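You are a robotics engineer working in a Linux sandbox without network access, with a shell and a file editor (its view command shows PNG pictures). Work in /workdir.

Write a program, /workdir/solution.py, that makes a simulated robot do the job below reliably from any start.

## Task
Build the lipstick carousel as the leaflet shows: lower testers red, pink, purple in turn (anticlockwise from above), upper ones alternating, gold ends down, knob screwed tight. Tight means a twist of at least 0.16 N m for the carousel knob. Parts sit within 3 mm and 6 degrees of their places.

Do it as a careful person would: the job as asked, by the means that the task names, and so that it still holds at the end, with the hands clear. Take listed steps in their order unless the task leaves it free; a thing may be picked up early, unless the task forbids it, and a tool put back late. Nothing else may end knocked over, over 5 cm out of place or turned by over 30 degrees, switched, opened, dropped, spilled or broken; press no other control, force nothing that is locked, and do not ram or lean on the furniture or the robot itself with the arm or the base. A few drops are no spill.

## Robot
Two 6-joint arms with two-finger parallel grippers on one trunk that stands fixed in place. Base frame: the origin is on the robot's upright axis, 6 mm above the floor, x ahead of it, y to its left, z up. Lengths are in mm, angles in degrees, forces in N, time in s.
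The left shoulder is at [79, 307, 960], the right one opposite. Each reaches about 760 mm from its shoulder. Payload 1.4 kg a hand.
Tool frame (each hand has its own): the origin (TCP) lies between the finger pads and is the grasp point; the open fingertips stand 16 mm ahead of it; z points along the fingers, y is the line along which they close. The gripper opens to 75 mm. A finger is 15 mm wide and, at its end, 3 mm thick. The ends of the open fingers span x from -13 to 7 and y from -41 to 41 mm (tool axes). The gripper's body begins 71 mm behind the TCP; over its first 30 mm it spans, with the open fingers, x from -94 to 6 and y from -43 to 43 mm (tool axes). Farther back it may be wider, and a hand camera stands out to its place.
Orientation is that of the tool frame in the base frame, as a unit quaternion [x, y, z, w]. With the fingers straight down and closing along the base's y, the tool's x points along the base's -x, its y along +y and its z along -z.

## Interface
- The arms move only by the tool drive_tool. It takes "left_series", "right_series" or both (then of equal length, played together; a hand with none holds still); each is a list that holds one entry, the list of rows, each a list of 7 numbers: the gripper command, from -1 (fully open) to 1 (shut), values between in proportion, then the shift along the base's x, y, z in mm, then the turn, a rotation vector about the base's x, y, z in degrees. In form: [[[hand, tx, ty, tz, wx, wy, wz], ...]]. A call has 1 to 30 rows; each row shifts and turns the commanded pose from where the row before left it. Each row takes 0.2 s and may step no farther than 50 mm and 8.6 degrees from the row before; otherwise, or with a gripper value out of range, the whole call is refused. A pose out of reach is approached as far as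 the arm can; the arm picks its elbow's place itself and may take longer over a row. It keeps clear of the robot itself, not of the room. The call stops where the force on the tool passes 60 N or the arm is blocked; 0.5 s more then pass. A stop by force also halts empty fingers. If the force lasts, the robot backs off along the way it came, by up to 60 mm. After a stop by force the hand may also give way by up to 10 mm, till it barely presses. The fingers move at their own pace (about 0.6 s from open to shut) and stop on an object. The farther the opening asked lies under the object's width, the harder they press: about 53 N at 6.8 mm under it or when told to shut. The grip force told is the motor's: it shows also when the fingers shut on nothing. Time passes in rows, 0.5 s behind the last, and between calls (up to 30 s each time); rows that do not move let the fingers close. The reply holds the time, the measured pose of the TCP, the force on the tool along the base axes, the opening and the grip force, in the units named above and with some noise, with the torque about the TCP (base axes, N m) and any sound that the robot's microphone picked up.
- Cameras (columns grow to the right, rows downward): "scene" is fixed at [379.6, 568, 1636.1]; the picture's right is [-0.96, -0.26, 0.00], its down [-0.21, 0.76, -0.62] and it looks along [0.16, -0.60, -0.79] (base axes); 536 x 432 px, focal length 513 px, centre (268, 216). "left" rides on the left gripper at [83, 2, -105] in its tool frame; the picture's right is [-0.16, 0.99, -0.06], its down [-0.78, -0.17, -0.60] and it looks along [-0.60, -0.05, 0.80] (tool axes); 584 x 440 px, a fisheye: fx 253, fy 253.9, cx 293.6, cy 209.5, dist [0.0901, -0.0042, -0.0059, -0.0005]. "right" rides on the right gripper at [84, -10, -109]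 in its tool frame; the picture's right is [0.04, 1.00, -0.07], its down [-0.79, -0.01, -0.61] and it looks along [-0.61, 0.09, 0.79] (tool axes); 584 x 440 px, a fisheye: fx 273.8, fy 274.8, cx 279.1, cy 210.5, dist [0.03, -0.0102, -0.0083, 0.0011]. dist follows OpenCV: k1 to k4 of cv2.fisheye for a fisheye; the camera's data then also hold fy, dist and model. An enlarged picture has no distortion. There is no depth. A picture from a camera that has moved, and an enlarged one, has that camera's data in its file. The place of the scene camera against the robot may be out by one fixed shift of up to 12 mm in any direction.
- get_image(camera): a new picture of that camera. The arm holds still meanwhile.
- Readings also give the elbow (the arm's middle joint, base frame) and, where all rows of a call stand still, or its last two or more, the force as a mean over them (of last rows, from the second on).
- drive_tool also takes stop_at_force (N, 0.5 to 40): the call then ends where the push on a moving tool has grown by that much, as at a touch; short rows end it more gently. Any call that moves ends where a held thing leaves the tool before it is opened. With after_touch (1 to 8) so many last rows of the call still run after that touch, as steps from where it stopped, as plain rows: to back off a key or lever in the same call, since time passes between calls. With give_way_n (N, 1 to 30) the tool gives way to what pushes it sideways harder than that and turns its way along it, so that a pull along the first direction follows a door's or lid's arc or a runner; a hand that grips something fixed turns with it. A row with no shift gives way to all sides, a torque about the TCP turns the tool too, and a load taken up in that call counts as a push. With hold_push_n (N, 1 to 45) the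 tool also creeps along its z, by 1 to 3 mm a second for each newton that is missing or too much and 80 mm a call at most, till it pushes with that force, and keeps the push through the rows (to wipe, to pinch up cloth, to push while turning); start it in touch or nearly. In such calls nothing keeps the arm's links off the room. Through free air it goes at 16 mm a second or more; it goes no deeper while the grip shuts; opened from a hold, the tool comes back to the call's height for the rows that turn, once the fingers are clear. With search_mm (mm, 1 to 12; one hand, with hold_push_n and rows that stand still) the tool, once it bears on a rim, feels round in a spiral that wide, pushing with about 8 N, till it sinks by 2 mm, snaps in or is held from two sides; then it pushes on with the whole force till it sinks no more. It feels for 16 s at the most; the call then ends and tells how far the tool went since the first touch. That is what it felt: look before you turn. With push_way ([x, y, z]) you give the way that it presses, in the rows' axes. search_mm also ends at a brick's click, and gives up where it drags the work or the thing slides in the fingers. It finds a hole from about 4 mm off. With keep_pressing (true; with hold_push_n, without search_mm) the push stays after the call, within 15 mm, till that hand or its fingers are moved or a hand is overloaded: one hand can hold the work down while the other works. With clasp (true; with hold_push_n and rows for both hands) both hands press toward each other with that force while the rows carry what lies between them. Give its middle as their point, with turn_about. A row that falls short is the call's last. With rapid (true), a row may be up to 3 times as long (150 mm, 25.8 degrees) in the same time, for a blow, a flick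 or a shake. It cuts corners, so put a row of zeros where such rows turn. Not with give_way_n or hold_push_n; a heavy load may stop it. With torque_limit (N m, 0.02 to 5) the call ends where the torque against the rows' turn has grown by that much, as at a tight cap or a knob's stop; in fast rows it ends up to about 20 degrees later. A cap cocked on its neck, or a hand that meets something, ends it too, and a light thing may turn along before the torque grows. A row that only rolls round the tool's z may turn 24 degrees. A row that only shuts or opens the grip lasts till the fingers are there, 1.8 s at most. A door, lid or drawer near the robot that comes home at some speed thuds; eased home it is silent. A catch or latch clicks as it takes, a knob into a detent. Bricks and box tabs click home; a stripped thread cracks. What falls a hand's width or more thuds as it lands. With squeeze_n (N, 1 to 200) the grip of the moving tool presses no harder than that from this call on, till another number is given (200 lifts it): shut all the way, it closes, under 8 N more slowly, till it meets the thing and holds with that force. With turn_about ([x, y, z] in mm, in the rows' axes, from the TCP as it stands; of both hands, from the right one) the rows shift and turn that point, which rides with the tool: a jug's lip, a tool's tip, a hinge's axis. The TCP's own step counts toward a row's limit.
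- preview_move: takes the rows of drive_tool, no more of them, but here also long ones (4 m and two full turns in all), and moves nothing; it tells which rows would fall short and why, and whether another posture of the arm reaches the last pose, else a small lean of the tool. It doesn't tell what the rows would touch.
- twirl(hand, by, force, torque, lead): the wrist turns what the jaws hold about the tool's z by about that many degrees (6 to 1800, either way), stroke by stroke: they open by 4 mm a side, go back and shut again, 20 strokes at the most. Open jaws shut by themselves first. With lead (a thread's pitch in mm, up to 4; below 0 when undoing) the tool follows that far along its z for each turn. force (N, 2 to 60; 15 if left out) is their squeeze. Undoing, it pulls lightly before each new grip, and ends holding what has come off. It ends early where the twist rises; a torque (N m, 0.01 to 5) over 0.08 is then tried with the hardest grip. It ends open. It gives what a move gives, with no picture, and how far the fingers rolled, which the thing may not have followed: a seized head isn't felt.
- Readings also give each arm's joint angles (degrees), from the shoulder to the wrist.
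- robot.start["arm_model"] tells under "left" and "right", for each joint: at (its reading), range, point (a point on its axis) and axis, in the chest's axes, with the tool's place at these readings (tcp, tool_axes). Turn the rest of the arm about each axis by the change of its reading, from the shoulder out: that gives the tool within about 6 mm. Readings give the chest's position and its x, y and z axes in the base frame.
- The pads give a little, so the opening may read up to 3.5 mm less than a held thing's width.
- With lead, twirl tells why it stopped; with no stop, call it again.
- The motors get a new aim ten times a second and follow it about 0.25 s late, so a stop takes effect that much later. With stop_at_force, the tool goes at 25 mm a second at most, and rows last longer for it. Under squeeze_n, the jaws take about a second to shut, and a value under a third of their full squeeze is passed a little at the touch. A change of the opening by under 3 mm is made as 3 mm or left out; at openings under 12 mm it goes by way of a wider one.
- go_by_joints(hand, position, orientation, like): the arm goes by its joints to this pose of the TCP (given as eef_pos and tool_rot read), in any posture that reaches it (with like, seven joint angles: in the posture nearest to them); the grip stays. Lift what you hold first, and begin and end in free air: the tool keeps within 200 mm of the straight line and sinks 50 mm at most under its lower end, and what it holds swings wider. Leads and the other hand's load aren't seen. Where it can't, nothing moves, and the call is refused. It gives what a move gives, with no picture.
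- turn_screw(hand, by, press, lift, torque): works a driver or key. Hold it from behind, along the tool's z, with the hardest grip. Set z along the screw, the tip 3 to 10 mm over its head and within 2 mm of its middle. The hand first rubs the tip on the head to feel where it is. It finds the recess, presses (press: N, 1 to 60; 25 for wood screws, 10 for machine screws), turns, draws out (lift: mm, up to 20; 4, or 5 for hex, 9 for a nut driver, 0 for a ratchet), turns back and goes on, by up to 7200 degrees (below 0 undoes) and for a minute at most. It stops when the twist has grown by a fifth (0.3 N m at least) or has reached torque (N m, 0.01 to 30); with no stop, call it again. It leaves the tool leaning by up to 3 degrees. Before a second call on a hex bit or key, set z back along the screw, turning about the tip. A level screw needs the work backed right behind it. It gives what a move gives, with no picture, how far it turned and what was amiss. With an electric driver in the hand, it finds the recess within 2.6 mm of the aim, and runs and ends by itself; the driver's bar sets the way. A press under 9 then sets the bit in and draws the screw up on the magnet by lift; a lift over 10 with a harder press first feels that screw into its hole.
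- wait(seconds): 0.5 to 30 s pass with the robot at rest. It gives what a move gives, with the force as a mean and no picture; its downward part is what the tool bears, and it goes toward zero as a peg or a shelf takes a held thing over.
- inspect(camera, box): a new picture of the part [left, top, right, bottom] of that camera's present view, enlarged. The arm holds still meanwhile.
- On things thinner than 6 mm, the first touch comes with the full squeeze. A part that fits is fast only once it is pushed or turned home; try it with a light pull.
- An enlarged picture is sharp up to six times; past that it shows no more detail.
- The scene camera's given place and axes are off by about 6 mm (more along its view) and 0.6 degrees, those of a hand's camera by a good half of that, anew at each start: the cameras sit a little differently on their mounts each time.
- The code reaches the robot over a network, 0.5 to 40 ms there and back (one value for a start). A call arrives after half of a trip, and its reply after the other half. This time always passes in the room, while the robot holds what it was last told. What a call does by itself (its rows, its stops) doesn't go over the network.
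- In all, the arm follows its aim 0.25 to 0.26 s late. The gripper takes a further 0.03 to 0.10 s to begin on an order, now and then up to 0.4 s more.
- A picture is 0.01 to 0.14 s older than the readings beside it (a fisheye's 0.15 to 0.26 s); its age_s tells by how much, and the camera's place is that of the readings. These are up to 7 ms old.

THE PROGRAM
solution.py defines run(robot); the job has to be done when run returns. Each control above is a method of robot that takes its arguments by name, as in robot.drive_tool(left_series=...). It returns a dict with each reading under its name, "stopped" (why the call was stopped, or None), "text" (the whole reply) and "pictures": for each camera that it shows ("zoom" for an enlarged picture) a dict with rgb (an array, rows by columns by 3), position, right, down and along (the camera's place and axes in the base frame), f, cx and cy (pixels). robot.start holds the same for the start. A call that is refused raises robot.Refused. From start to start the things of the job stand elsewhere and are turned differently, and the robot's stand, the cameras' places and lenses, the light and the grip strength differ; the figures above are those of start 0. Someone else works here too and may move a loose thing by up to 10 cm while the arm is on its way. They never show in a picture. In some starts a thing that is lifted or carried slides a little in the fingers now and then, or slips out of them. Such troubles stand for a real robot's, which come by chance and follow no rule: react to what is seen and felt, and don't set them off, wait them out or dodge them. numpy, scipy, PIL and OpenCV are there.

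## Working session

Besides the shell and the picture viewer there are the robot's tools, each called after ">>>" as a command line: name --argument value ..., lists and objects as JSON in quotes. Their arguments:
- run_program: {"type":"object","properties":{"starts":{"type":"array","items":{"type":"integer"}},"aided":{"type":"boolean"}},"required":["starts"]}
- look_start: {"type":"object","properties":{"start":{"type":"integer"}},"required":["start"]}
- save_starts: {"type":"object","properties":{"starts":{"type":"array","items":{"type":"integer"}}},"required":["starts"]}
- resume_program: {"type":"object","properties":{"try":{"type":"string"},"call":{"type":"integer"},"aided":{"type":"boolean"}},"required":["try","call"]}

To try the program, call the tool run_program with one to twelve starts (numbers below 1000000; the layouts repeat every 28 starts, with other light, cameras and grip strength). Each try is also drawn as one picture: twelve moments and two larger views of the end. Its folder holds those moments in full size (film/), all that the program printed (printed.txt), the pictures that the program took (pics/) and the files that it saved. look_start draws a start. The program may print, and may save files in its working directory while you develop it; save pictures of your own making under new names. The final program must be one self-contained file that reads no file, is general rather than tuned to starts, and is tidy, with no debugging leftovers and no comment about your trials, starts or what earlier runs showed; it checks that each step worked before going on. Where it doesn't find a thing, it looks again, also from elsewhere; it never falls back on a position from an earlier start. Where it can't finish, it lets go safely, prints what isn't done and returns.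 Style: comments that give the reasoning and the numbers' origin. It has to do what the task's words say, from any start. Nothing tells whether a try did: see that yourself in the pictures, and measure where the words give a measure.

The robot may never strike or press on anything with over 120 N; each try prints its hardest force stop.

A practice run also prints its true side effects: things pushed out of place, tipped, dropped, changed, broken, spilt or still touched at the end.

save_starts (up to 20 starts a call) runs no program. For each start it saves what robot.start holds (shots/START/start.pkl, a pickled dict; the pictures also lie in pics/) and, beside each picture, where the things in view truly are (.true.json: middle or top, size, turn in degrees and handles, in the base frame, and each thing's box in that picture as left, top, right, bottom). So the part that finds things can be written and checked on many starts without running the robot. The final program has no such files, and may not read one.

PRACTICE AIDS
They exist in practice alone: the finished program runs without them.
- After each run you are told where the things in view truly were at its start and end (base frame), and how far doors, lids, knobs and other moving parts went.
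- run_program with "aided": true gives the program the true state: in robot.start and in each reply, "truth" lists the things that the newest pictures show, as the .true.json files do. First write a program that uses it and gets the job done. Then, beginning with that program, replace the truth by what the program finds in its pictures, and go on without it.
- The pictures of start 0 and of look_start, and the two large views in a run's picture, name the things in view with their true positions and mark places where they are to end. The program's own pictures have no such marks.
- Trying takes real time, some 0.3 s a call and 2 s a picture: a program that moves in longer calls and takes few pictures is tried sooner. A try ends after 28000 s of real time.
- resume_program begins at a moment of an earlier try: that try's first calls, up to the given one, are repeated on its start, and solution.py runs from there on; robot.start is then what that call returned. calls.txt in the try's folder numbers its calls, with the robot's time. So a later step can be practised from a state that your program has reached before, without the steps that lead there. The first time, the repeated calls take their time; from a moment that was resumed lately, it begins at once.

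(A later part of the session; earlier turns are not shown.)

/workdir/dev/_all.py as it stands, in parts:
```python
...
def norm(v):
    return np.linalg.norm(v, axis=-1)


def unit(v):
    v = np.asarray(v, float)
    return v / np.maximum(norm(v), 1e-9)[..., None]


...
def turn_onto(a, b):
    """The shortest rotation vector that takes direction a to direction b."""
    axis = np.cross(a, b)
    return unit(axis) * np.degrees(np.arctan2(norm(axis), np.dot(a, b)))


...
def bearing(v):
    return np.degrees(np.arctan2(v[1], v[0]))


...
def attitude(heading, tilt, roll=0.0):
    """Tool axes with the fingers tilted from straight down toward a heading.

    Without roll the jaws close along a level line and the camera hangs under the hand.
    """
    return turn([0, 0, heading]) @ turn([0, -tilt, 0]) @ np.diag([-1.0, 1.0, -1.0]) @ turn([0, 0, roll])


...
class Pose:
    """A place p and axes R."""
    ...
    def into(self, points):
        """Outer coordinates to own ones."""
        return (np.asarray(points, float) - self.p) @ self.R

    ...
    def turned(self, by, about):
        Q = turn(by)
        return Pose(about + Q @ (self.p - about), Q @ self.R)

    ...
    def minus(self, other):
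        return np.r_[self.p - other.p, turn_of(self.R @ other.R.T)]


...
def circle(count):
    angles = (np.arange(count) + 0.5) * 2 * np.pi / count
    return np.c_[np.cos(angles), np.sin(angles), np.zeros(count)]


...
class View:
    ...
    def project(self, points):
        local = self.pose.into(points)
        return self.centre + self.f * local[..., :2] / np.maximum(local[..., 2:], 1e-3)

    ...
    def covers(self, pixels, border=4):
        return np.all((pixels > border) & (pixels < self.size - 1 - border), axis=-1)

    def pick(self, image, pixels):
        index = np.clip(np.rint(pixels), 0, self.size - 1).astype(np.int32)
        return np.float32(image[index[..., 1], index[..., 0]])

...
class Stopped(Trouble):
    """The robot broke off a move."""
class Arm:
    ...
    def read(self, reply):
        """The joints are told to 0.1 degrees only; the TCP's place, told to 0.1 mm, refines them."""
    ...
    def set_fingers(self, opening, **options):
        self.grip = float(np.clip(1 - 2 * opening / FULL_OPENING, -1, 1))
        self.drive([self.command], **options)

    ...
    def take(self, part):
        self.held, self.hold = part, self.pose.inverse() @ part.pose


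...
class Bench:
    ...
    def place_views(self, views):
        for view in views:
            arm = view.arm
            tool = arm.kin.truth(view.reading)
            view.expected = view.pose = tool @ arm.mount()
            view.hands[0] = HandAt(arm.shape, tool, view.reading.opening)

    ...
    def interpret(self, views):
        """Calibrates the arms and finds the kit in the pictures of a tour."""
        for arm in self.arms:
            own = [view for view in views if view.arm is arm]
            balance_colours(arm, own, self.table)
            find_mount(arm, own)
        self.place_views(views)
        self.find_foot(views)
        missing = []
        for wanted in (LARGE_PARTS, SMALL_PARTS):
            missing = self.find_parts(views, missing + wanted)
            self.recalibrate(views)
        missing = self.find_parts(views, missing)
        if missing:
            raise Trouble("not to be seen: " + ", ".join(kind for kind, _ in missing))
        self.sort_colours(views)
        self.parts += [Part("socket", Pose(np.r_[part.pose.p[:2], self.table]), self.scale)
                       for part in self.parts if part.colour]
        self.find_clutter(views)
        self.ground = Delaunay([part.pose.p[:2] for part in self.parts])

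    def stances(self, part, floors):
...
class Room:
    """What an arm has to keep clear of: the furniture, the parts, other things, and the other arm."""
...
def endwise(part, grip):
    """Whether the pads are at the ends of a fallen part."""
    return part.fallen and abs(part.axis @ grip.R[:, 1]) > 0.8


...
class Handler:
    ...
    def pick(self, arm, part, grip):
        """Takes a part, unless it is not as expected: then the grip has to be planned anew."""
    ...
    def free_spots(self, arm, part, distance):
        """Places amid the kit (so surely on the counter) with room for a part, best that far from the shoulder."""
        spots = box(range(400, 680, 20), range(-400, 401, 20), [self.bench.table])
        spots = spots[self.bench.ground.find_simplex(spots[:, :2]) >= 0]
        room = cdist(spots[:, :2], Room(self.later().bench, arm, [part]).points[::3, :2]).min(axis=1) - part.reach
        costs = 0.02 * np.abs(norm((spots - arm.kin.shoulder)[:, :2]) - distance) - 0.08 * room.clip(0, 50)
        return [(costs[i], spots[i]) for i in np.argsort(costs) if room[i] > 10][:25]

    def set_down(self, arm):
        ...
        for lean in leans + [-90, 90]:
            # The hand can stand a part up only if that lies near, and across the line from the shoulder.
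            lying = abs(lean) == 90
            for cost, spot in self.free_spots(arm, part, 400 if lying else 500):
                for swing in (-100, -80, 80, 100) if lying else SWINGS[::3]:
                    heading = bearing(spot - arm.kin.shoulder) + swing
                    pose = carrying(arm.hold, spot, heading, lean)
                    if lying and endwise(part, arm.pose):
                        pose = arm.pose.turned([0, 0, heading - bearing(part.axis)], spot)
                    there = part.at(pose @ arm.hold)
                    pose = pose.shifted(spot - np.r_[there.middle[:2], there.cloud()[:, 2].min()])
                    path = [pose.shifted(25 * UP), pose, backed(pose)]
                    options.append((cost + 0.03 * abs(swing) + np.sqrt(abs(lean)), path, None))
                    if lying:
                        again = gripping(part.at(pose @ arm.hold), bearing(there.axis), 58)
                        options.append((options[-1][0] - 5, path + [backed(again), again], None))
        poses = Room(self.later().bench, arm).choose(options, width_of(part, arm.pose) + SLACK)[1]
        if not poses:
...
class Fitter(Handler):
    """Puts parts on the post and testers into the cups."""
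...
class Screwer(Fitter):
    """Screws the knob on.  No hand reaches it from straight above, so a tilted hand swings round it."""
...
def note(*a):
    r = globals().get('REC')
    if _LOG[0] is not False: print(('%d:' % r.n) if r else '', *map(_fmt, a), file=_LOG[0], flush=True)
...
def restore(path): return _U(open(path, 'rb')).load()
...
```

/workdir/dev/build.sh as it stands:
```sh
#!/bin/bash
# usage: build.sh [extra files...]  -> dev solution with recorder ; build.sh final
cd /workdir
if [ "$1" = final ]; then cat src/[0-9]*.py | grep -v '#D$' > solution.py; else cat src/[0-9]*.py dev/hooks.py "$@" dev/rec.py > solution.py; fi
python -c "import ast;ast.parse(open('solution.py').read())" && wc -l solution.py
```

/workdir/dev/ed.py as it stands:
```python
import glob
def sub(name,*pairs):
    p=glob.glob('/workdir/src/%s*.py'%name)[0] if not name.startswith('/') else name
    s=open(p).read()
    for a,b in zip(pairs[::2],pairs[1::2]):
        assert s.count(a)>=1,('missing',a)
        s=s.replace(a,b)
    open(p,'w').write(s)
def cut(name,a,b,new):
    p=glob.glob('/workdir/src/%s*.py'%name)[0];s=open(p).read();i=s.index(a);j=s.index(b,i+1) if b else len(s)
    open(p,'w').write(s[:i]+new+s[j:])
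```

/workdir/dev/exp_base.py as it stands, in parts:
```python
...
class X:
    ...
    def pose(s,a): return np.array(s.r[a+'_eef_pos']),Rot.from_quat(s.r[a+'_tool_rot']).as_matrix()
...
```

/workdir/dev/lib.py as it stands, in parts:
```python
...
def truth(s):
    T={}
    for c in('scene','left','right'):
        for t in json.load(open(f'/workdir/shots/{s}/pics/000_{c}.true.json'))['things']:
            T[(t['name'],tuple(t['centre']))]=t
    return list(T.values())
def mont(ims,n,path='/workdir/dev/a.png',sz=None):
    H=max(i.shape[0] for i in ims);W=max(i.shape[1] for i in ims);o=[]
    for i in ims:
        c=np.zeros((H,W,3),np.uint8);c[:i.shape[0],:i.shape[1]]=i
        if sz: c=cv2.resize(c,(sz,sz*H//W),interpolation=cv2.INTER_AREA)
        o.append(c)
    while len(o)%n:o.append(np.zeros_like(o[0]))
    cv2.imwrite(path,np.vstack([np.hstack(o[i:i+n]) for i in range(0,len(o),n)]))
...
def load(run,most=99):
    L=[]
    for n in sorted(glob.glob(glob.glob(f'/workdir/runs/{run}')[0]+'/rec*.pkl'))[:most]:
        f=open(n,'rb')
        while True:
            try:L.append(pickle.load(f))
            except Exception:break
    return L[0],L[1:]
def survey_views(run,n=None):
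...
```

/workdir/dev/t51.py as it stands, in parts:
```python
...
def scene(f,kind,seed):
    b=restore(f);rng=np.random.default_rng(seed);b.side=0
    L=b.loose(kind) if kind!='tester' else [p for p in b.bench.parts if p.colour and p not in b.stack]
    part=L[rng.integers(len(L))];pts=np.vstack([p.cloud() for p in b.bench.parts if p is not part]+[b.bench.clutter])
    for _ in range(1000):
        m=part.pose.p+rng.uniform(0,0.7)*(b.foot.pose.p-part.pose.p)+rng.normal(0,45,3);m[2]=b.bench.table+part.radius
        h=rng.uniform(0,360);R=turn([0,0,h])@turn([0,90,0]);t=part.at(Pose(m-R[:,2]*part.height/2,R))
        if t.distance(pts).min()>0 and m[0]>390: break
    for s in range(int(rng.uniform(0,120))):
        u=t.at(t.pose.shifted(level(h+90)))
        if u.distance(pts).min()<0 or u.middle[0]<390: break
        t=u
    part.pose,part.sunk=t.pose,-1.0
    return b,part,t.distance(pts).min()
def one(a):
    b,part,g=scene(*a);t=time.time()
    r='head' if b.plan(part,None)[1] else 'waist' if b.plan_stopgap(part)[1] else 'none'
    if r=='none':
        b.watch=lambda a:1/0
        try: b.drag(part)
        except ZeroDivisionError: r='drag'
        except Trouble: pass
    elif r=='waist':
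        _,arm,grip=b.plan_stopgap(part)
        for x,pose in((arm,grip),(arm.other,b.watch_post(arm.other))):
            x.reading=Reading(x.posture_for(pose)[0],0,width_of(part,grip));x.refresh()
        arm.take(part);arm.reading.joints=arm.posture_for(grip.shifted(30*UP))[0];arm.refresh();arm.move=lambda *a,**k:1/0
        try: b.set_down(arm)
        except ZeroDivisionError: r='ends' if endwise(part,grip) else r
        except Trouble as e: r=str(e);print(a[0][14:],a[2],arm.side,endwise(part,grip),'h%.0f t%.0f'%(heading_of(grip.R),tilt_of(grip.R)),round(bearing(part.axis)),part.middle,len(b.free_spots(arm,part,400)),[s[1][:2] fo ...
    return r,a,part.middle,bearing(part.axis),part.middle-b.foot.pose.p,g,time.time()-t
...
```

```bash
cd /workdir/dev && cat > t55.py <<'E'
from lib import *
o=[]
for s in range(28):
    c=json.load(open(f'/workdir/shots/{s}/pics/000_right.json'));im=cv2.imread(f'/workdir/shots/{s}/pics/000_right.png');T=truth(s)
    z=min(t['centre'][2] for t in T if 'ring' in t['name'])-4.5
    X,Y=np.meshgrid(np.arange(750,280,-2.7),np.arange(-100,-720,-2.7),indexing='ij');P=np.dstack([X,Y,z+0*X])-c['position']
    l=P@np.c_[c['right'],c['down'],c['along']];a=np.arctan2(norm(l[...,:2]),l[...,2]).clip(0,1.4);a=a*(1+sum(k*a**(2*i+2) for i,k in enumerate(c['dist'])))
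    px=np.float32(unit(l[...,:2])*a[...,None]*[c['f'],c['fy']]+[c['cx'],c['cy']])
    c=json.load(open(f'/workdir/shots/{s}/pics/000_scene.json'));im=cv2.imread(f'/workdir/shots/{s}/pics/000_scene.png');l=(np.dstack([X,Y,z+0*X])-c['position'])@np.c_[c['right'],c['down'],c['along']]
    break
for d in sorted(glob.glob('/workdir/runs/03[56]*')):
    f=sorted(glob.glob(d+'/ck_*.pkl'),key=lambda s:int(s.split('_')[-1][:-4]))[0];b=restore(f).bench
    st,B,V=survey_views(d[14:],18)
    for a,k in zip(B.arms,b.arms): a.kin.errors,a.seen_mount=k.kin.errors,k.seen_mount
    B.place_views(V)
    X,Y=np.meshgrid(np.arange(750,280,-2.2),np.arange(-40,-700,-2.2),indexing='ij');P=np.dstack([X,Y,b.table+0*X]);A=[]
    for v in V:
        px=v.project(P);c=v.pick(v.rgb,px);c[~v.covers(px)|(c.max(-1)<45)]=np.nan;A.append(c)
    im=np.ascontiguousarray(np.uint8(np.nan_to_num(np.nanmedian(A,0)))[...,::-1])
    H=b.ground.points;H=np.vstack([H,H+[10,-140]]);cv2.polylines(im,[cv2.convexHull(np.int32(np.c_[(-40-H[:,1])/2.2,(750-H[:,0])/2.2]))],True,(0,255,0))
    o.append(im)
mont(o,4)
E
python t55.py 2>&1 | grep -v -i "warn\|nanmedian"
```

```text
(no output)
```

View /workdir/dev/a.png

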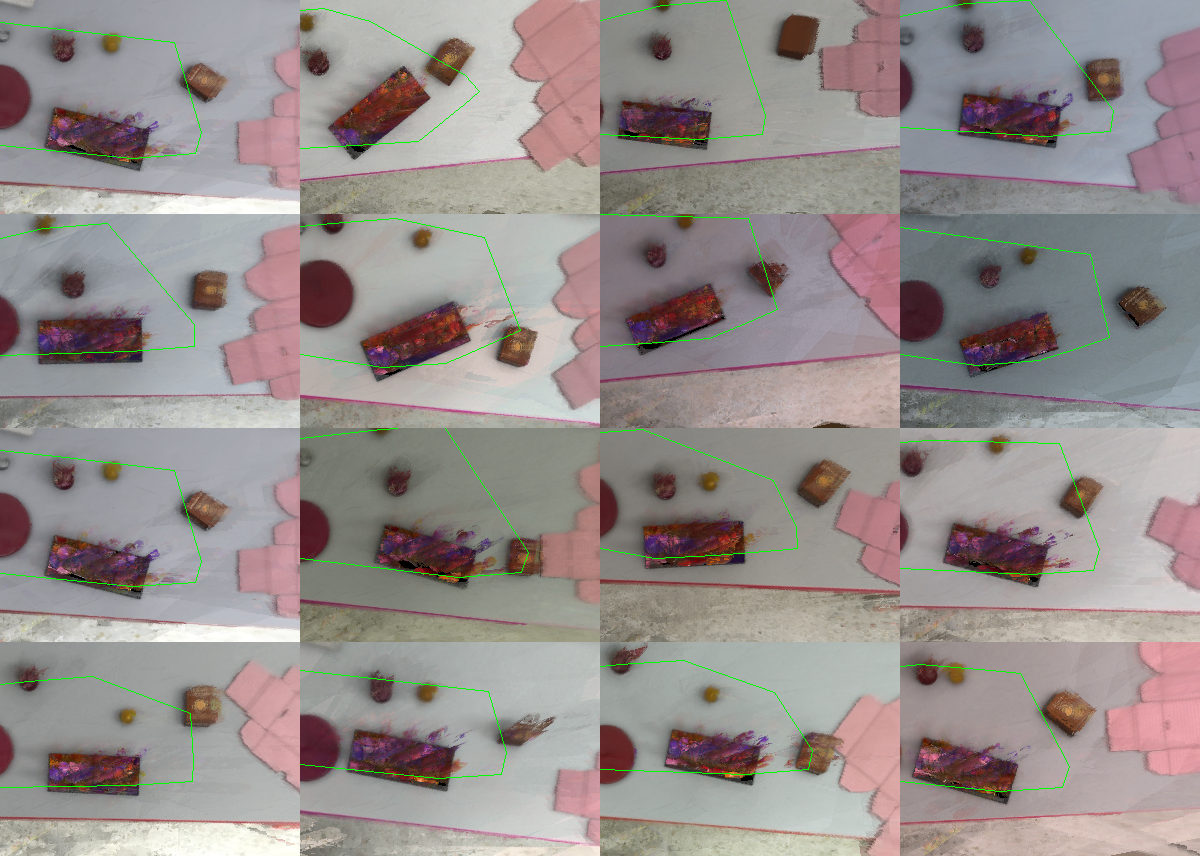

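```bash
cd /workdir/dev && python - <<'E'
from ed import *
sub('60','''        self.ground = Delaunay([part.pose.p[:2] for part in self.parts])
''','''        # Surely on the counter: amid the kit, and a little farther to the right, where the counter runs on.
        self.ground = Delaunay([part.pose.p[:2] + shift for part in self.parts for shift in ([0, 0], [10, -160])])
''')
sub('80','''"""Places amid the kit (so surely on the counter) with room for a part, best that far from the shoulder."""''','''"""Places on the counter with room for a part, best that far from the shoulder."""''','range(-400, 401, 20)','range(-520, 401, 20)')
sub('/workdir/dev/t51.py',"b.side=0\n","b.side=0;H=b.bench.ground.points;b.bench.ground=Delaunay(np.vstack([H,H+[10,-160]]))\n")
sub('/workdir/dev/t55.py',"    o.append(im)","    for p in b.clutter: cv2.circle(im,(int((-40-p[1])/2.2),int((750-p[0])/2.2)),1,(255,255,0) if p[2]<b.table+20 else (0,255,255))\n    o.append(im)")
E
python t55.py 2>&1 | grep -v -i "warn\|nanmedian"; time timeout 500 python t51.py 48 knob drum
```

```text
036_start125/ck_672.pkl 13 right True h118 t5 28 [390.46 -57.65 786.17] 25 [array([ 580., -440.]), array([ 620., -340.]), array([ 560., -440.]), array([ 640., -280.])]
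035_start118/ck_553.pkl 5 right True h-71 t-10 19 [546.89 -42.73 792.9 ] 25 [array([ 520., -380.]), array([ 640., -180.]), array([ 660., -220.]), array([ 620., -160.])]
knob Counter({'waist': 26, 'ends': 10, 'head': 8, 'there is no room to set the knob down': 2, 'none': 2}) time 11.137406349182129
   035_start113/ck_564.pkl 30 [800. -57. 765.] -78 [ 278. -119.] 164.4
   035_start115/ck_540.pkl 32 [ 864. -209.  758.] -113 [ 289. -213.] 239.1
035_start118/ck_519.pkl 5 right True h-71 t-10 19 [524.59 -48.35 799.54] 25 [array([ 520., -380.]), array([ 620., -120.]), array([460., 160.]), array([ 600., -100.])]
drum Counter({'waist': 24, 'head': 10, 'ends': 9, 'drag': 3, 'there is no room to set the drum down': 1, 'none': 1}) time 10.860061168670654
   035_start117/ck_525.pkl 19 [ 676. -106.  758.] 112 [102. -19.] 0.8
real	3m4.712s
user	5m36.377s
sys	0m0.499s
```

View /workdir/dev/a.png

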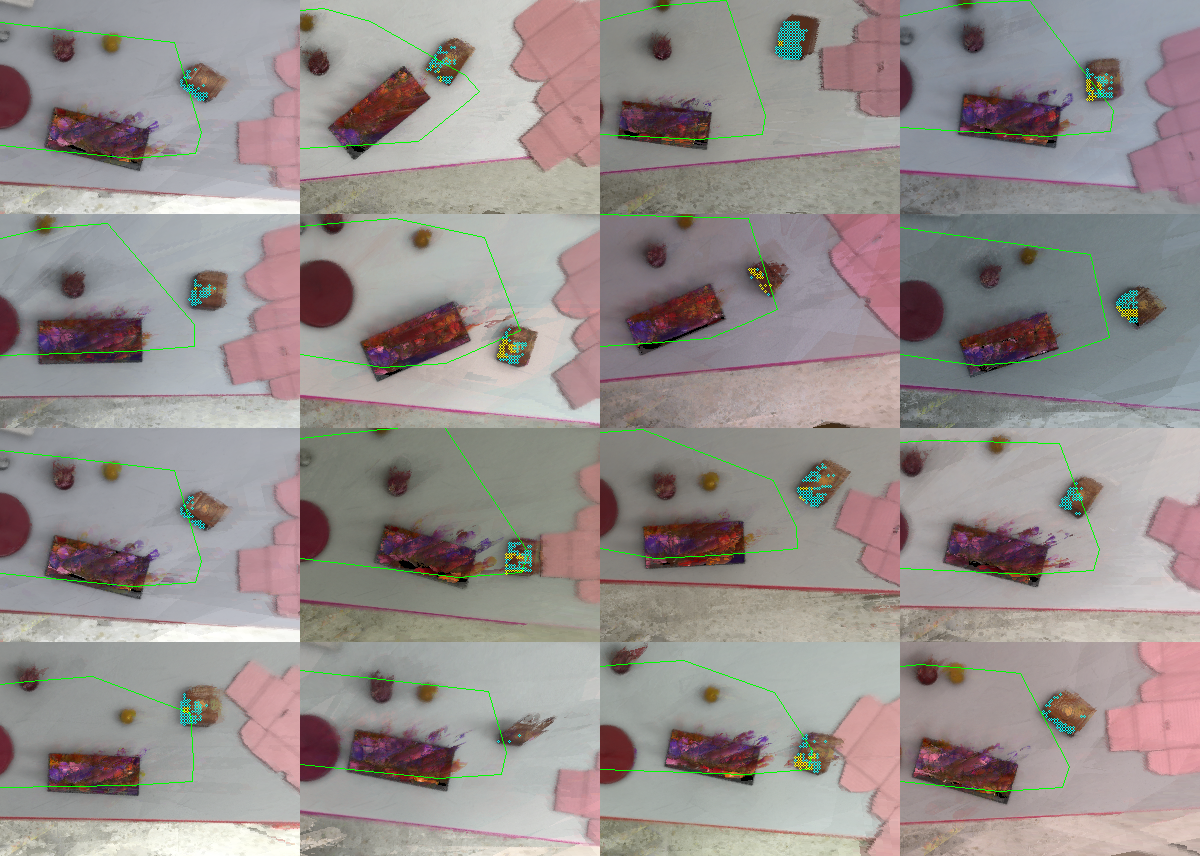

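```bash
cd /workdir/dev && python - <<'E'
from ed import *
sub('80','''        room = cdist(spots[:, :2], Room(''','''        spots = spots[cdist(spots, self.bench.clutter).min(axis=1, initial=1e3) > 85]       # its far side is not known
        room = cdist(spots[:, :2], Room(''',
'''                        pose = arm.pose.turned([0, 0, heading - bearing(part.axis)], spot)
''','''                        pose = Pose(spot, attitude(heading - 90, 30))
''','''        arm.take(part)
        arm.hold.p[1] -= arm.pose.into(part.middle if part.fallen else part.top)[1]     # the jaws have centred it
''','''        # The jaws have lined it up and centred it.
        if part.fallen:
            across = arm.pose.R[:, 1] * (part.axis @ arm.pose.R[:, 1])
            axis = unit(across if endwise(part, arm.pose) else part.axis - across)
            part.pose = part.pose.turned(turn_onto(part.axis, axis), part.middle)
        arm.take(part)
        arm.hold.p[1] -= arm.pose.into(part.middle if part.fallen else part.top)[1]
''')
E
cat > x_drop2.py <<'E'

DROPS={'spacer':1,'drum':2,'knob':3}
_enter=Fitter.enter
def _dropping(self,arm,*a):
    part=arm.held
    if DROPS.get(part.kind,0)>0:
        DROPS[part.kind]-=1;rng=np.random.default_rng(int(abs(part.pose.p[0])*1000));drive=arm.drive
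        def cut(commands,**k):
            del arm.drive
            n=int(rng.integers(1,max(2,min(9,len(commands)-3))));rows=[]
            for i,c in enumerate(commands[:n+2]):
                rows.append([arm.grip if i<n else float(1-2*(arm.opening+6)/75),*map(float,c.minus(arm.command))]);arm.command=c
            r=arm.robot.drive_tool(**{arm.side+'_series':[rows]},rapid=bool(max(norm(np.array(rows)[:,1:4]))>49 or max(norm(np.array(rows)[:,4:]))>8.5));arm.read(r)
            arm.set_fingers(0);note('DROP',part,n,part.pose.p)
            raise Stopped('the held thing left the tool')
        arm.drive=cut
    return _enter(self,arm,*a)
Fitter.enter=_dropping
Screwer.tighten=lambda *a:print('DONE but for tightening')
E
cd .. && dev/build.sh dev/x_drop2.py
```

```text
2718 solution.py
```

>>> run_program --starts '[113,115,117,118,119,120,123,127]' --aided true

```text
start 113: the program ran to its end; ended at 1715 s after 1159 calls; force stops 0; side effects: none; picture: runs/040_start113/film.png
truly, at the start (base frame, mm): carousel foot middle [523.0, 62.0, 860.0], turned -107.0 degrees; thrust ring middle [721.0, 48.0, 754.0], turned -93.0 degrees; thrust ring middle [529.0, 408.0, 754.0], turned -77.0 degrees; large carousel plate middle [601.0, 278.0, 768.0], turned -86.0 degrees; spacer tube middle [490.0, 386.0, 775.0], turned -63.0 degrees; small carousel plate middle [414.0, 221.0, 768.0], turned -90.0 degrees; sign drum middle [607.0, -80.0, 773.0], turned -83.0 degrees; red lipstick tester middle [511.0, -261.0, 789.0], turned 73.0 degrees; pink lipstick tester middle [520.0, -198.0, 789.0], turned -168.0 degrees; purple lipstick tester middle [430.0, -161.0, 789.0], turned -174.0 degrees; red lipstick tester middle [466.0, -132.0,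 789.0], turned -132.0 degrees; pink lipstick tester middle [457.0, -195.0, 789.0], turned -146.0 degrees; purple lipstick tester middle [574.0, -265.0, 789.0], turned 109.0 degrees; orange lipstick tester middle [493.0, -165.0, 789.0], turned 58.0 degrees; brown lipstick tester middle [484.0, -228.0, 789.0], turned -40.0 degrees; orange lipstick tester middle [538.0, -294.0, 789.0], turned 70.0 degrees
truly, at the end (base frame, mm): carousel foot middle [523.0, 62.0, 860.0], turned -107.0 degrees; large carousel plate middle [522.0, 63.0, 795.0], turned 142.0 degrees; spacer tube middle [522.0, 63.0, 839.0], turned 178.0 degrees; small carousel plate middle [523.0, 62.0, 892.0], turned 125.0 degrees; sign drum middle [517.0, -184.0, 793.0], turned 58.0 degrees; red lipstick tester middle [564.0, 30.0, 817.0], turned -143.0 degrees; pink lipstick tester middle [474.0, 43.0, 817.0], turned -130.0 degrees; purple lipstick tester middle [530.0, 115.0, 817.0], turned 95.0 degrees; red lipstick tester middle [481.0, 95.0, 817.0], turned 139.0 degrees; pink lipstick tester middle [572.0, 82.0, 817.0], turned 44.0 degrees; purple lipstick tester middle [514.0, 10.0, 817.0], turned -116.0 degrees; orange lipstick tester middle [566.0, 55.0, 913.0], turned -134.0 degrees; brown lipstick tester middle [531.0, 104.0, 913.0], turned -147.0 degrees; orange lipstick tester middle [481.0, 69.0, 913.0], turned 111.0 degrees; brown lipstick tester middle [515.0, 20.0, 913.0], turned 32.0 degrees; carousel knob middle [693.0, -54.0, 761.0], turned -69.0 degrees
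Trouble: the left arm stopped: stopped in row 7 (left hand): the held thing left the tool; the commanded pose is now the measured one.
Trouble: the ring is not seen where it should be.
Trouble: the held thing left the tool.
Trouble: the spacer is not seen where it should be.
Trouble: the held thing left the tool.
Trouble: the held thing left the tool.
Trouble: the drum is not seen where it should be.
Trouble: the drum is not seen where it should be.
Trouble: the drum is not seen where it should be.
Trouble: the drum is not seen where it should be.
Trouble: the drum is not seen where it should be.
Trouble: the drum is not seen where it should be.
Not finished, for the drum is not seen where it should be. Still to do: drum, knob, tightening the knob.
real 1977 cpu 253 MB 395

start 115: the program ran to its end; ended at 1342 s after 934 calls; force stops 0; side effects: none; picture: runs/040_start115/film.png
truly, at the start (base frame, mm): carousel foot middle [559.0, 2.0, 854.0], turned -71.0 degrees; thrust ring middle [668.0, -50.0, 748.0], turned -101.0 degrees; thrust ring middle [641.0, 275.0, 748.0], turned -103.0 degrees; large carousel plate middle [673.0, 177.0, 762.0], turned -115.0 degrees; spacer tube middle [488.0, 301.0, 769.0], turned -116.0 degrees; small carousel plate middle [485.0, 195.0, 762.0], turned -103.0 degrees; sign drum middle [656.0, -201.0, 767.0], turned -92.0 degrees; red lipstick tester middle [455.0, -319.0, 783.0], turned -157.0 degrees; pink lipstick tester middle [508.0, -283.0, 783.0], turned 96.0 degrees; purple lipstick tester middle [473.0, -192.0, 783.0], turned -40.0 degrees; red lipstick tester middle [519.0, -198.0, 783.0], turned -98.0 degrees; pink lipstick tester middle [467.0, -234.0, 783.0], turned -175.0 degrees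; purple lipstick tester middle [496.0, -368.0, 783.0], turned -93.0 degrees; orange lipstick tester middle [513.0, -241.0, 783.0], turned 132.0 degrees; brown lipstick tester middle [461.0, -277.0, 783.0], turned 177.0 degrees; orange lipstick tester middle [449.0, -362.0, 783.0], turned -47.0 degrees
truly, at the end (base frame, mm): carousel foot middle [559.0, 2.0, 854.0], turned -71.0 degrees; large carousel plate middle [559.0, 2.0, 789.0], turned 113.0 degrees; small carousel plate middle [559.0, 2.0, 886.0], turned 151.0 degrees; sign drum middle [559.0, 2.0, 928.0], turned -89.0 degrees; pink lipstick tester middle [507.0, 9.0, 811.0], turned 113.0 degrees; purple lipstick tester middle [527.0, -40.0, 811.0], turned -10.0 degrees; orange lipstick tester middle [518.0, -10.0, 907.0], turned 164.0 degrees; brown lipstick tester middle [548.0, 43.0, 907.0], turned 116.0 degrees; orange lipstick tester middle [601.0, 13.0, 907.0], turned 180.0 degrees; brown lipstick tester middle [570.0, -40.0, 907.0], turned -105.0 degrees; carousel knob middle [559.0, 2.0, 971.0], turned -93.0 degrees; mailer left inner wall middle [376.0, -582.0, 745.0], turned to -0.0 degrees (shut 90.0, open 0.0); hair dye box middle [103.0, 517.0, 996.0], turned -3.0 degrees; mailer left wall top middle [385.0, -612.0, 745.0], turned to -0.0 degrees (shut 90.0, open 0.0); mailer left front ear middle [323.0, -678.0, 745.0], turned to -0.0 degrees (shut 90.0, open 0.0); mailer left outer wall middle [395.0, -643.0, 745.0], turned to -0.0 degrees (shut 90.0, open 0.0)
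truly, parts that move: mailer left inner wall turns from 90 (shut) to 0 (open) degrees: -0 at the start, -0 to -0 on the way, -0 at the end; mailer left wall top turns from 90 (shut) to 0 (open) degrees: -0 at the start, -0 to -0 on the way, -0 at the end; mailer left front ear turns from 90 (shut) to 0 (open) degrees: -0 at the start, -0 to -0 on the way, -0 at the end; mailer left outer wall turns from 90 (shut) to 0 (open) degrees: -0 at the start, -0 to -0 on the way, -0 at the end
Trouble: the held thing left the tool.
Trouble: the held thing left the tool.
Trouble: the held thing left the tool.
Trouble: the held thing left the tool.
Trouble: the held thing left the tool.
Trouble: the held thing left the tool.
DONE but for tightening
real 1705 cpu 169 MB 378

start 117: the program ran to its end; ended at 1519 s after 1066 calls; force stops 0; side effects: none; picture: runs/040_start117/film.png
truly, at the start (base frame, mm): carousel foot middle [571.0, -84.0, 851.0], turned -95.0 degrees; thrust ring middle [722.0, -33.0, 740.0], turned -85.0 degrees; thrust ring middle [624.0, 302.0, 740.0], turned -124.0 degrees; large carousel plate middle [639.0, 171.0, 754.0], turned -107.0 degrees; spacer tube middle [495.0, 301.0, 762.0], turned -138.0 degrees; small carousel plate middle [468.0, 151.0, 754.0], turned -102.0 degrees; sign drum middle [730.0, -111.0, 760.0], turned -74.0 degrees; red lipstick tester middle [465.0, -344.0, 776.0], turned -57.0 degrees; pink lipstick tester middle [492.0, -283.0, 776.0], turned -147.0 degrees; purple lipstick tester middle [412.0, -221.0, 776.0], turned -168.0 degrees; red lipstick tester middle [457.0, -202.0, 776.0], turned -125.0 degrees; pink lipstick tester middle [430.0, -262.0, 776.0], turned -106.0 degrees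; purple lipstick tester middle [528.0, -365.0, 776.0], turned -79.0 degrees; orange lipstick tester middle [475.0, -242.0, 776.0], turned 16.0 degrees; brown lipstick tester middle [448.0, -303.0, 776.0], turned -41.0 degrees; orange lipstick tester middle [483.0, -385.0, 776.0], turned 65.0 degrees
truly, at the end (base frame, mm): carousel foot middle [570.0, -84.0, 851.0], turned -95.0 degrees; large carousel plate middle [571.0, -84.0, 783.0], turned 96.0 degrees; small carousel plate middle [571.0, -84.0, 884.0], turned 102.0 degrees; sign drum middle [571.0, -84.0, 927.0], turned 77.0 degrees; red lipstick tester middle [566.0, -29.0, 805.0], turned -172.0 degrees; pink lipstick tester middle [520.0, -61.0, 805.0], turned -82.0 degrees; purple lipstick tester middle [616.0, -52.0, 805.0], turned 57.0 degrees; purple lipstick tester middle [527.0, -117.0, 805.0], turned -59.0 degrees; orange lipstick tester middle [608.0, -108.0, 906.0], turned -178.0 degrees; brown lipstick tester middle [595.0, -46.0, 906.0], turned -157.0 degrees; orange lipstick tester middle [533.0, -59.0, 906.0], turned 104.0 degrees; brown lipstick tester middle [546.0, -121.0, 906.0], turned 128.0 degrees; carousel knob middle [570.0, -84.0, 973.0], turned -163.0 degrees; hair dye box middle [90.0, 518.0, 993.0], turned -4.0 degrees; bronzer box middle [455.0, -509.0, 744.0], turned -108.0 degrees; mailer left inner wall middle [374.0, -643.0, 737.0], turned to -0.0 degrees (shut 90.0, open 0.0)
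truly, parts that move: mailer left inner wall turns from 90 (shut) to 0 (open) degrees: -0 at the start, -0 to -0 on the way, -0 at the end
Trouble: the held thing left the tool.
Trouble: the held thing left the tool.
Trouble: the drum is not seen where it should be.
Trouble: the held thing left the tool.
Trouble: the held thing left the tool.
Trouble: the held thing left the tool.
Trouble: the held thing left the tool.
DONE but for tightening
real 1905 cpu 218 MB 387

start 118: the program ran to its end; ended at 928 s after 696 calls; force stops 0; side effects: lc sign is still touched; picture: runs/040_start118/film.png
truly, at the start (base frame, mm): carousel foot middle [537.0, 43.0, 853.0], turned -68.0 degrees; thrust ring middle [738.0, 141.0, 754.0], turned -62.0 degrees; thrust ring middle [660.0, 368.0, 754.0], turned -101.0 degrees; large carousel plate middle [445.0, 243.0, 766.0], turned -70.0 degrees; spacer tube middle [521.0, 352.0, 773.0], turned -37.0 degrees; small carousel plate middle [636.0, 280.0, 766.0], turned -76.0 degrees; sign drum middle [650.0, -163.0, 771.0], turned -92.0 degrees; red lipstick tester middle [512.0, -251.0, 787.0], turned -16.0 degrees; pink lipstick tester middle [537.0, -196.0, 787.0], turned -12.0 degrees; purple lipstick tester middle [465.0, -139.0, 787.0], turned 125.0 degrees; red lipstick tester middle [505.0, -122.0, 787.0], turned -100.0 degrees; pink lipstick tester middle [480.0, -176.0, 787.0], turned -22.0 degrees; purple lipstick tester middle [568.0, -270.0, 787.0], turned -130.0 degrees; orange lipstick tester middle [521.0, -159.0, 787.0], turned -59.0 degrees; brown lipstick tester middle [496.0, -214.0, 787.0], turned -128.0 degrees; orange lipstick tester middle [527.0, -288.0, 787.0], turned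 -41.0 degrees
truly, at the end (base frame, mm): carousel foot middle [537.0, 43.0, 853.0], turned -68.0 degrees; large carousel plate middle [538.0, 43.0, 792.0], turned 148.0 degrees; spacer tube middle [537.0, 43.0, 833.0], turned 50.0 degrees; small carousel plate middle [538.0, 43.0, 883.0], turned 124.0 degrees; sign drum middle [585.0, -114.0, 939.0], turned -46.0 degrees; red lipstick tester middle [496.0, 70.0, 812.0], turned -100.0 degrees; pink lipstick tester middle [494.0, 19.0, 812.0], turned -19.0 degrees; purple lipstick tester middle [540.0, 93.0, 812.0], turned 8.0 degrees; red lipstick tester middle [580.0, 16.0, 812.0], turned 45.0 degrees; pink lipstick tester middle [582.0, 66.0, 812.0], turned 153.0 degrees; purple lipstick tester middle [535.0, -7.0, 812.0], turned -19.0 degrees; orange lipstick tester middle [499.0, 51.0, 903.0], turned -38.0 degrees; brown lipstick tester middle [546.0, 82.0, 903.0], turned 109.0 degrees; orange lipstick tester middle [577.0, 35.0, 903.0], turned 136.0 degrees; brown lipstick tester middle [529.0, 3.0, 903.0], turned 89.0 degrees; carousel knob middle [727.0, -226.0, 760.0], turned -60.0 degrees
Trouble: the held thing left the tool.
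Trouble: the held thing left the tool.
Trouble: the drum is not seen where it should be.
Trouble: there is no room to set the drum down.
Trouble: there is no room to set the drum down.
Trouble: the drum cannot be fitted as it is held.
Trouble: there is no room to set the drum down.
Trouble: there is no room to set the drum down.
Trouble: the drum cannot be fitted as it is held.
Not finished, for the drum cannot be fitted as it is held. Still to do: drum, knob, tightening the knob.
The right hand stays where it is, for there is no room to set the drum down.
real 1298 cpu 132 MB 377

start 119: the program ran to its end; ended at 1350 s after 963 calls; force stops 0; side effects: none; picture: runs/040_start119/film.png
truly, at the start (base frame, mm): carousel foot middle [533.0, -70.0, 851.0], turned -90.0 degrees; thrust ring middle [625.0, 56.0, 751.0], turned -87.0 degrees; thrust ring middle [730.0, 252.0, 751.0], turned -98.0 degrees; large carousel plate middle [660.0, 177.0, 764.0], turned -87.0 degrees; spacer tube middle [582.0, 291.0, 771.0], turned -123.0 degrees; small carousel plate middle [471.0, 178.0, 764.0], turned -99.0 degrees; sign drum middle [607.0, -236.0, 769.0], turned -115.0 degrees; red lipstick tester middle [454.0, -323.0, 784.0], turned 122.0 degrees; pink lipstick tester middle [483.0, -271.0, 784.0], turned -23.0 degrees; purple lipstick tester middle [417.0, -208.0, 784.0], turned 120.0 degrees; red lipstick tester middle [459.0, -194.0, 784.0], turned 127.0 degrees; pink lipstick tester middle [429.0, -246.0, 784.0], turned -176.0 degrees; purple lipstick tester middle [508.0, -347.0, 784.0], turned -149.0 degrees; orange lipstick tester middle [471.0, -232.0, 784.0], turned -139.0 degrees; brown lipstick tester middle [441.0, -284.0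, 784.0], turned 36.0 degrees; orange lipstick tester middle [466.0, -361.0, 784.0], turned 88.0 degrees
truly, at the end (base frame, mm): carousel foot middle [533.0, -70.0, 851.0], turned -90.0 degrees; large carousel plate middle [533.0, -71.0, 790.0], turned 133.0 degrees; small carousel plate middle [533.0, -71.0, 881.0], turned 171.0 degrees; sign drum middle [534.0, -70.0, 920.0], turned -92.0 degrees; red lipstick tester middle [499.0, -34.0, 810.0], turned 38.0 degrees; pink lipstick tester middle [485.0, -82.0, 810.0], turned 8.0 degrees; purple lipstick tester middle [518.0, -118.0, 810.0], turned -60.0 degrees; orange lipstick tester middle [501.0, -94.0, 901.0], turned -123.0 degrees; brown lipstick tester middle [511.0, -37.0, 901.0], turned 1.0 degrees; orange lipstick tester middle [567.0, -47.0, 901.0], turned -21.0 degrees; brown lipstick tester middle [556.0, -103.0, 901.0], turned 163.0 degrees; carousel knob middle [533.0, -70.0, 962.0], turned 169.0 degrees; hair dye box middle [107.0, 506.0, 1000.0], turned -4.0 degrees; lipstick holder middle [461.0, -278.0, 756.0], turned -72.0 degrees; bronzer box middle [540.0, -557.0, 756.0], turned -49.0 degrees
Trouble: the held thing left the tool.
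Trouble: the held thing left the tool.
Trouble: the held thing left the tool.
Trouble: the held thing left the tool.
Trouble: the held thing left the tool.
Trouble: the held thing left the tool.
DONE but for tightening
real 1726 cpu 180 MB 380

start 120: the program ran to its end; ended at 1637 s after 1130 calls; force stops 0; side effects: none; picture: runs/040_start120/film.png
truly, at the start (base frame, mm): carousel foot middle [521.0, -36.0, 850.0], turned -109.0 degrees; thrust ring middle [682.0, -48.0, 747.0], turned -91.0 degrees; thrust ring middle [696.0, 271.0, 747.0], turned -83.0 degrees; large carousel plate middle [634.0, 140.0, 761.0], turned -88.0 degrees; spacer tube middle [521.0, 255.0, 768.0], turned -114.0 degrees; small carousel plate middle [480.0, 117.0, 761.0], turned -87.0 degrees; sign drum middle [621.0, -253.0, 766.0], turned -108.0 degrees; red lipstick tester middle [434.0, -348.0, 781.0], turned 135.0 degrees; pink lipstick tester middle [489.0, -321.0, 781.0], turned -72.0 degrees; purple lipstick tester middle [469.0, -229.0, 781.0], turned 36.0 degrees; red lipstick tester middle [513.0, -242.0, 781.0], turned 100.0 degrees; pink lipstick tester middle [457.0, -269.0, 781.0], turned 40.0 degrees; purple lipstick tester middle [466.0, -401.0, 781.0], turned 10.0 degrees; orange lipstick tester middle [501.0, -281.0, 781.0], turned 49.0 degrees; brown lipstick tester middle [446.0, -308.0, 781.0], turned 127.0 degrees; orange lipstick tester middle [422.0, -388.0, 781.0], turned -164.0 degrees
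truly, at the end (base frame, mm): carousel foot middle [521.0, -36.0, 850.0], turned -109.0 degrees; large carousel plate middle [521.0, -36.0, 787.0], turned 125.0 degrees; spacer tube middle [521.0, -36.0, 830.0], turned -124.0 degrees; small carousel plate middle [521.0, -36.0, 881.0], turned 120.0 degrees; sign drum middle [521.0, -36.0, 922.0], turned -15.0 degrees; red lipstick tester middle [493.0, 6.0, 808.0], turned 46.0 degrees; pink lipstick tester middle [470.0, -41.0, 808.0], turned -44.0 degrees; red lipstick tester middle [551.0, -79.0, 808.0], turned -152.0 degrees; purple lipstick tester middle [500.0, -83.0, 808.0], turned 112.0 degrees; orange lipstick tester middle [481.0, -26.0, 902.0], turned 79.0 degrees; brown lipstick tester middle [533.0, 4.0, 902.0], turned 19.0 degrees; orange lipstick tester middle [562.0, -47.0, 902.0], turned 21.0 degrees; brown lipstick tester middle [510.0, -76.0, 902.0], turned 92.0 degrees; carousel knob middle [521.0, -36.0, 965.0], turned 141.0 degrees; hair dye box middle [116.0, 506.0, 1001.0], turned -5.0 degrees; bronzer box middle [461.0, -524.0, 752.0], turned -95.0 degrees
Trouble: the held thing left the tool.
Trouble: the spacer is not seen where it should be.
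Trouble: the held thing left the tool.
Trouble: the held thing left the tool.
Trouble: the held thing left the tool.
Trouble: the held thing left the tool.
Trouble: the held thing left the tool.
DONE but for tightening
real 2098 cpu 258 MB 374

start 123: the program ran to its end; ended at 1542 s after 1141 calls; force stops 0; side effects: none; picture: runs/040_start123/film.png
truly, at the start (base frame, mm): carousel foot middle [508.0, -3.0, 838.0], turned -91.0 degrees; thrust ring middle [633.0, 90.0, 740.0], turned -107.0 degrees; thrust ring middle [555.0, 376.0, 740.0], turned -130.0 degrees; large carousel plate middle [469.0, 203.0, 753.0], turned -90.0 degrees; spacer tube middle [425.0, 301.0, 759.0], turned -91.0 degrees; small carousel plate middle [634.0, 193.0, 753.0], turned -78.0 degrees; sign drum middle [662.0, -103.0, 758.0], turned -105.0 degrees; red lipstick tester middle [435.0, -284.0, 773.0], turned -52.0 degrees; pink lipstick tester middle [480.0, -246.0, 773.0], turned -70.0 degrees; purple lipstick tester middle [440.0, -165.0, 773.0], turned 39.0 degrees; red lipstick tester middle [484.0, -167.0, 773.0], turned 26.0 degrees; pink lipstick tester middle [439.0, -205.0, 773.0], turned -145.0 degrees; purple lipstick tester middle [477.0, -325.0, 773.0], turned 21.0 degrees; orange lipstick tester middle [482.0, -207.0, 773.0], turned 88.0 degrees; brown lipstick tester middle [437.0, -244.0, 773.0], turned -157.0 degrees; orange lipstick tester middle [433.0, -323.0, 773.0], turned 9.0 degrees
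truly, at the end (base frame, mm): carousel foot middle [509.0, -3.0, 838.0], turned -91.0 degrees; large carousel plate middle [509.0, -3.0, 778.0], turned 126.0 degrees; spacer tube middle [509.0, -3.0, 819.0], turned 93.0 degrees; small carousel plate middle [509.0, -3.0, 868.0], turned 117.0 degrees; sign drum middle [509.0, -3.0, 906.0], turned -85.0 degrees; red lipstick tester middle [481.0, 36.0, 798.0], turned -151.0 degrees; pink lipstick tester middle [460.0, -9.0, 798.0], turned -48.0 degrees; red lipstick tester middle [538.0, -43.0, 798.0], turned 118.0 degrees; pink lipstick tester middle [558.0, 1.0, 798.0], turned 53.0 degrees; purple lipstick tester middle [489.0, -48.0, 798.0], turned 115.0 degrees; orange lipstick tester middle [472.0, 9.0, 888.0], turned 113.0 degrees; brown lipstick tester middle [522.0, 34.0, 888.0], turned 78.0 degrees; orange lipstick tester middle [547.0, -16.0, 888.0], turned -164.0 degrees; brown lipstick tester middle [497.0, -41.0, 888.0], turned -83.0 degrees; carousel knob middle [509.0, -3.0, 948.0], turned -66.0 degrees; hair dye box middle [61.0, 531.0, 986.0], turned 0.0 degrees
Trouble: the pink tester would not go in.
Trouble: the held thing left the tool.
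Trouble: the held thing left the tool.
Trouble: the held thing left the tool.
Trouble: the held thing left the tool.
Trouble: the held thing left the tool.
Trouble: the held thing left the tool.
DONE but for tightening
real 2044 cpu 230 MB 373

start 127: the program ran to its end; ended at 1858 s after 1231 calls; force stops 0; side effects: lc knob is still touched; picture: runs/040_start127/film.png
truly, at the start (base frame, mm): carousel foot middle [499.0, 31.0, 858.0], turned -78.0 degrees; thrust ring middle [692.0, 51.0, 751.0], turned -91.0 degrees; thrust ring middle [606.0, 388.0, 751.0], turned -91.0 degrees; large carousel plate middle [463.0, 202.0, 765.0], turned -96.0 degrees; spacer tube middle [491.0, 369.0, 772.0], turned -103.0 degrees; small carousel plate middle [641.0, 283.0, 765.0], turned -80.0 degrees; sign drum middle [678.0, -98.0, 770.0], turned -84.0 degrees; red lipstick tester middle [433.0, -217.0, 786.0], turned 58.0 degrees; pink lipstick tester middle [490.0, -188.0, 786.0], turned 16.0 degrees; purple lipstick tester middle [469.0, -93.0, 786.0], turned -160.0 degrees; red lipstick tester middle [514.0, -106.0, 786.0], turned -44.0 degrees; pink lipstick tester middle [457.0, -134.0, 786.0], turned -77.0 degrees; purple lipstick tester middle [466.0, -271.0, 786.0], turned 174.0 degrees; orange lipstick tester middle [502.0, -147.0, 786.0], turned 17.0 degrees; brown lipstick tester middle [445.0, -175.0, 786.0], turned -109.0 degrees; orange lipstick tester middle [421.0, -258.0, 786.0], turned -41.0 degrees
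truly, at the end (base frame, mm): carousel foot middle [499.0, 31.0, 858.0], turned -78.0 degrees; large carousel plate middle [499.0, 31.0, 792.0], turned 120.0 degrees; spacer tube middle [499.0, 32.0, 836.0], turned -48.0 degrees; small carousel plate middle [499.0, 31.0, 889.0], turned 161.0 degrees; sign drum middle [499.0, 31.0, 931.0], turned -72.0 degrees; red lipstick tester middle [473.0, 78.0, 814.0], turned -52.0 degrees; pink lipstick tester middle [446.0, 31.0, 814.0], turned 51.0 degrees; purple lipstick tester middle [472.0, -15.0, 814.0], turned -91.0 degrees; red lipstick tester middle [525.0, -14.0, 814.0], turned 36.0 degrees; pink lipstick tester middle [552.0, 31.0, 814.0], turned 106.0 degrees; purple lipstick tester middle [526.0, 77.0, 814.0], turned 80.0 degrees; orange lipstick tester middle [461.0, 13.0, 911.0], turned 36.0 degrees; brown lipstick tester middle [481.0, 70.0, 911.0], turned 172.0 degrees; orange lipstick tester middle [538.0, 49.0, 911.0], turned -167.0 degrees; brown lipstick tester middle [517.0, -7.0, 911.0], turned 34.0 degrees; carousel knob middle [537.0, -157.0, 831.0], turned -21.0 degrees
Trouble: the held thing left the tool.
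Trouble: the spacer is not seen where it should be.
Trouble: the held thing left the tool.
Trouble: the right arm stopped: stopped in row 5 (right hand): the held thing left the tool; the commanded pose is now the measured one.
Trouble: the held thing left the tool.
Trouble: the held thing left the tool.
Trouble: the knob is not seen where it should be.
Trouble: the knob is not seen where it should be.
Trouble: the knob is not seen where it should be.
Trouble: the knob is not seen where it should be.
Trouble: the right arm stopped: stopped in row 7 (right hand): the held thing left the tool; the commanded pose is now the measured one.
Trouble: there is no room to set the knob down.
Trouble: the knob cannot be fitted as it is held.
Not finished, for the knob cannot be fitted as it is held. Still to do: knob, tightening the knob.
The right hand stays where it is, for there is no room to set the knob down.
real 2172 cpu 290 MB 378
```

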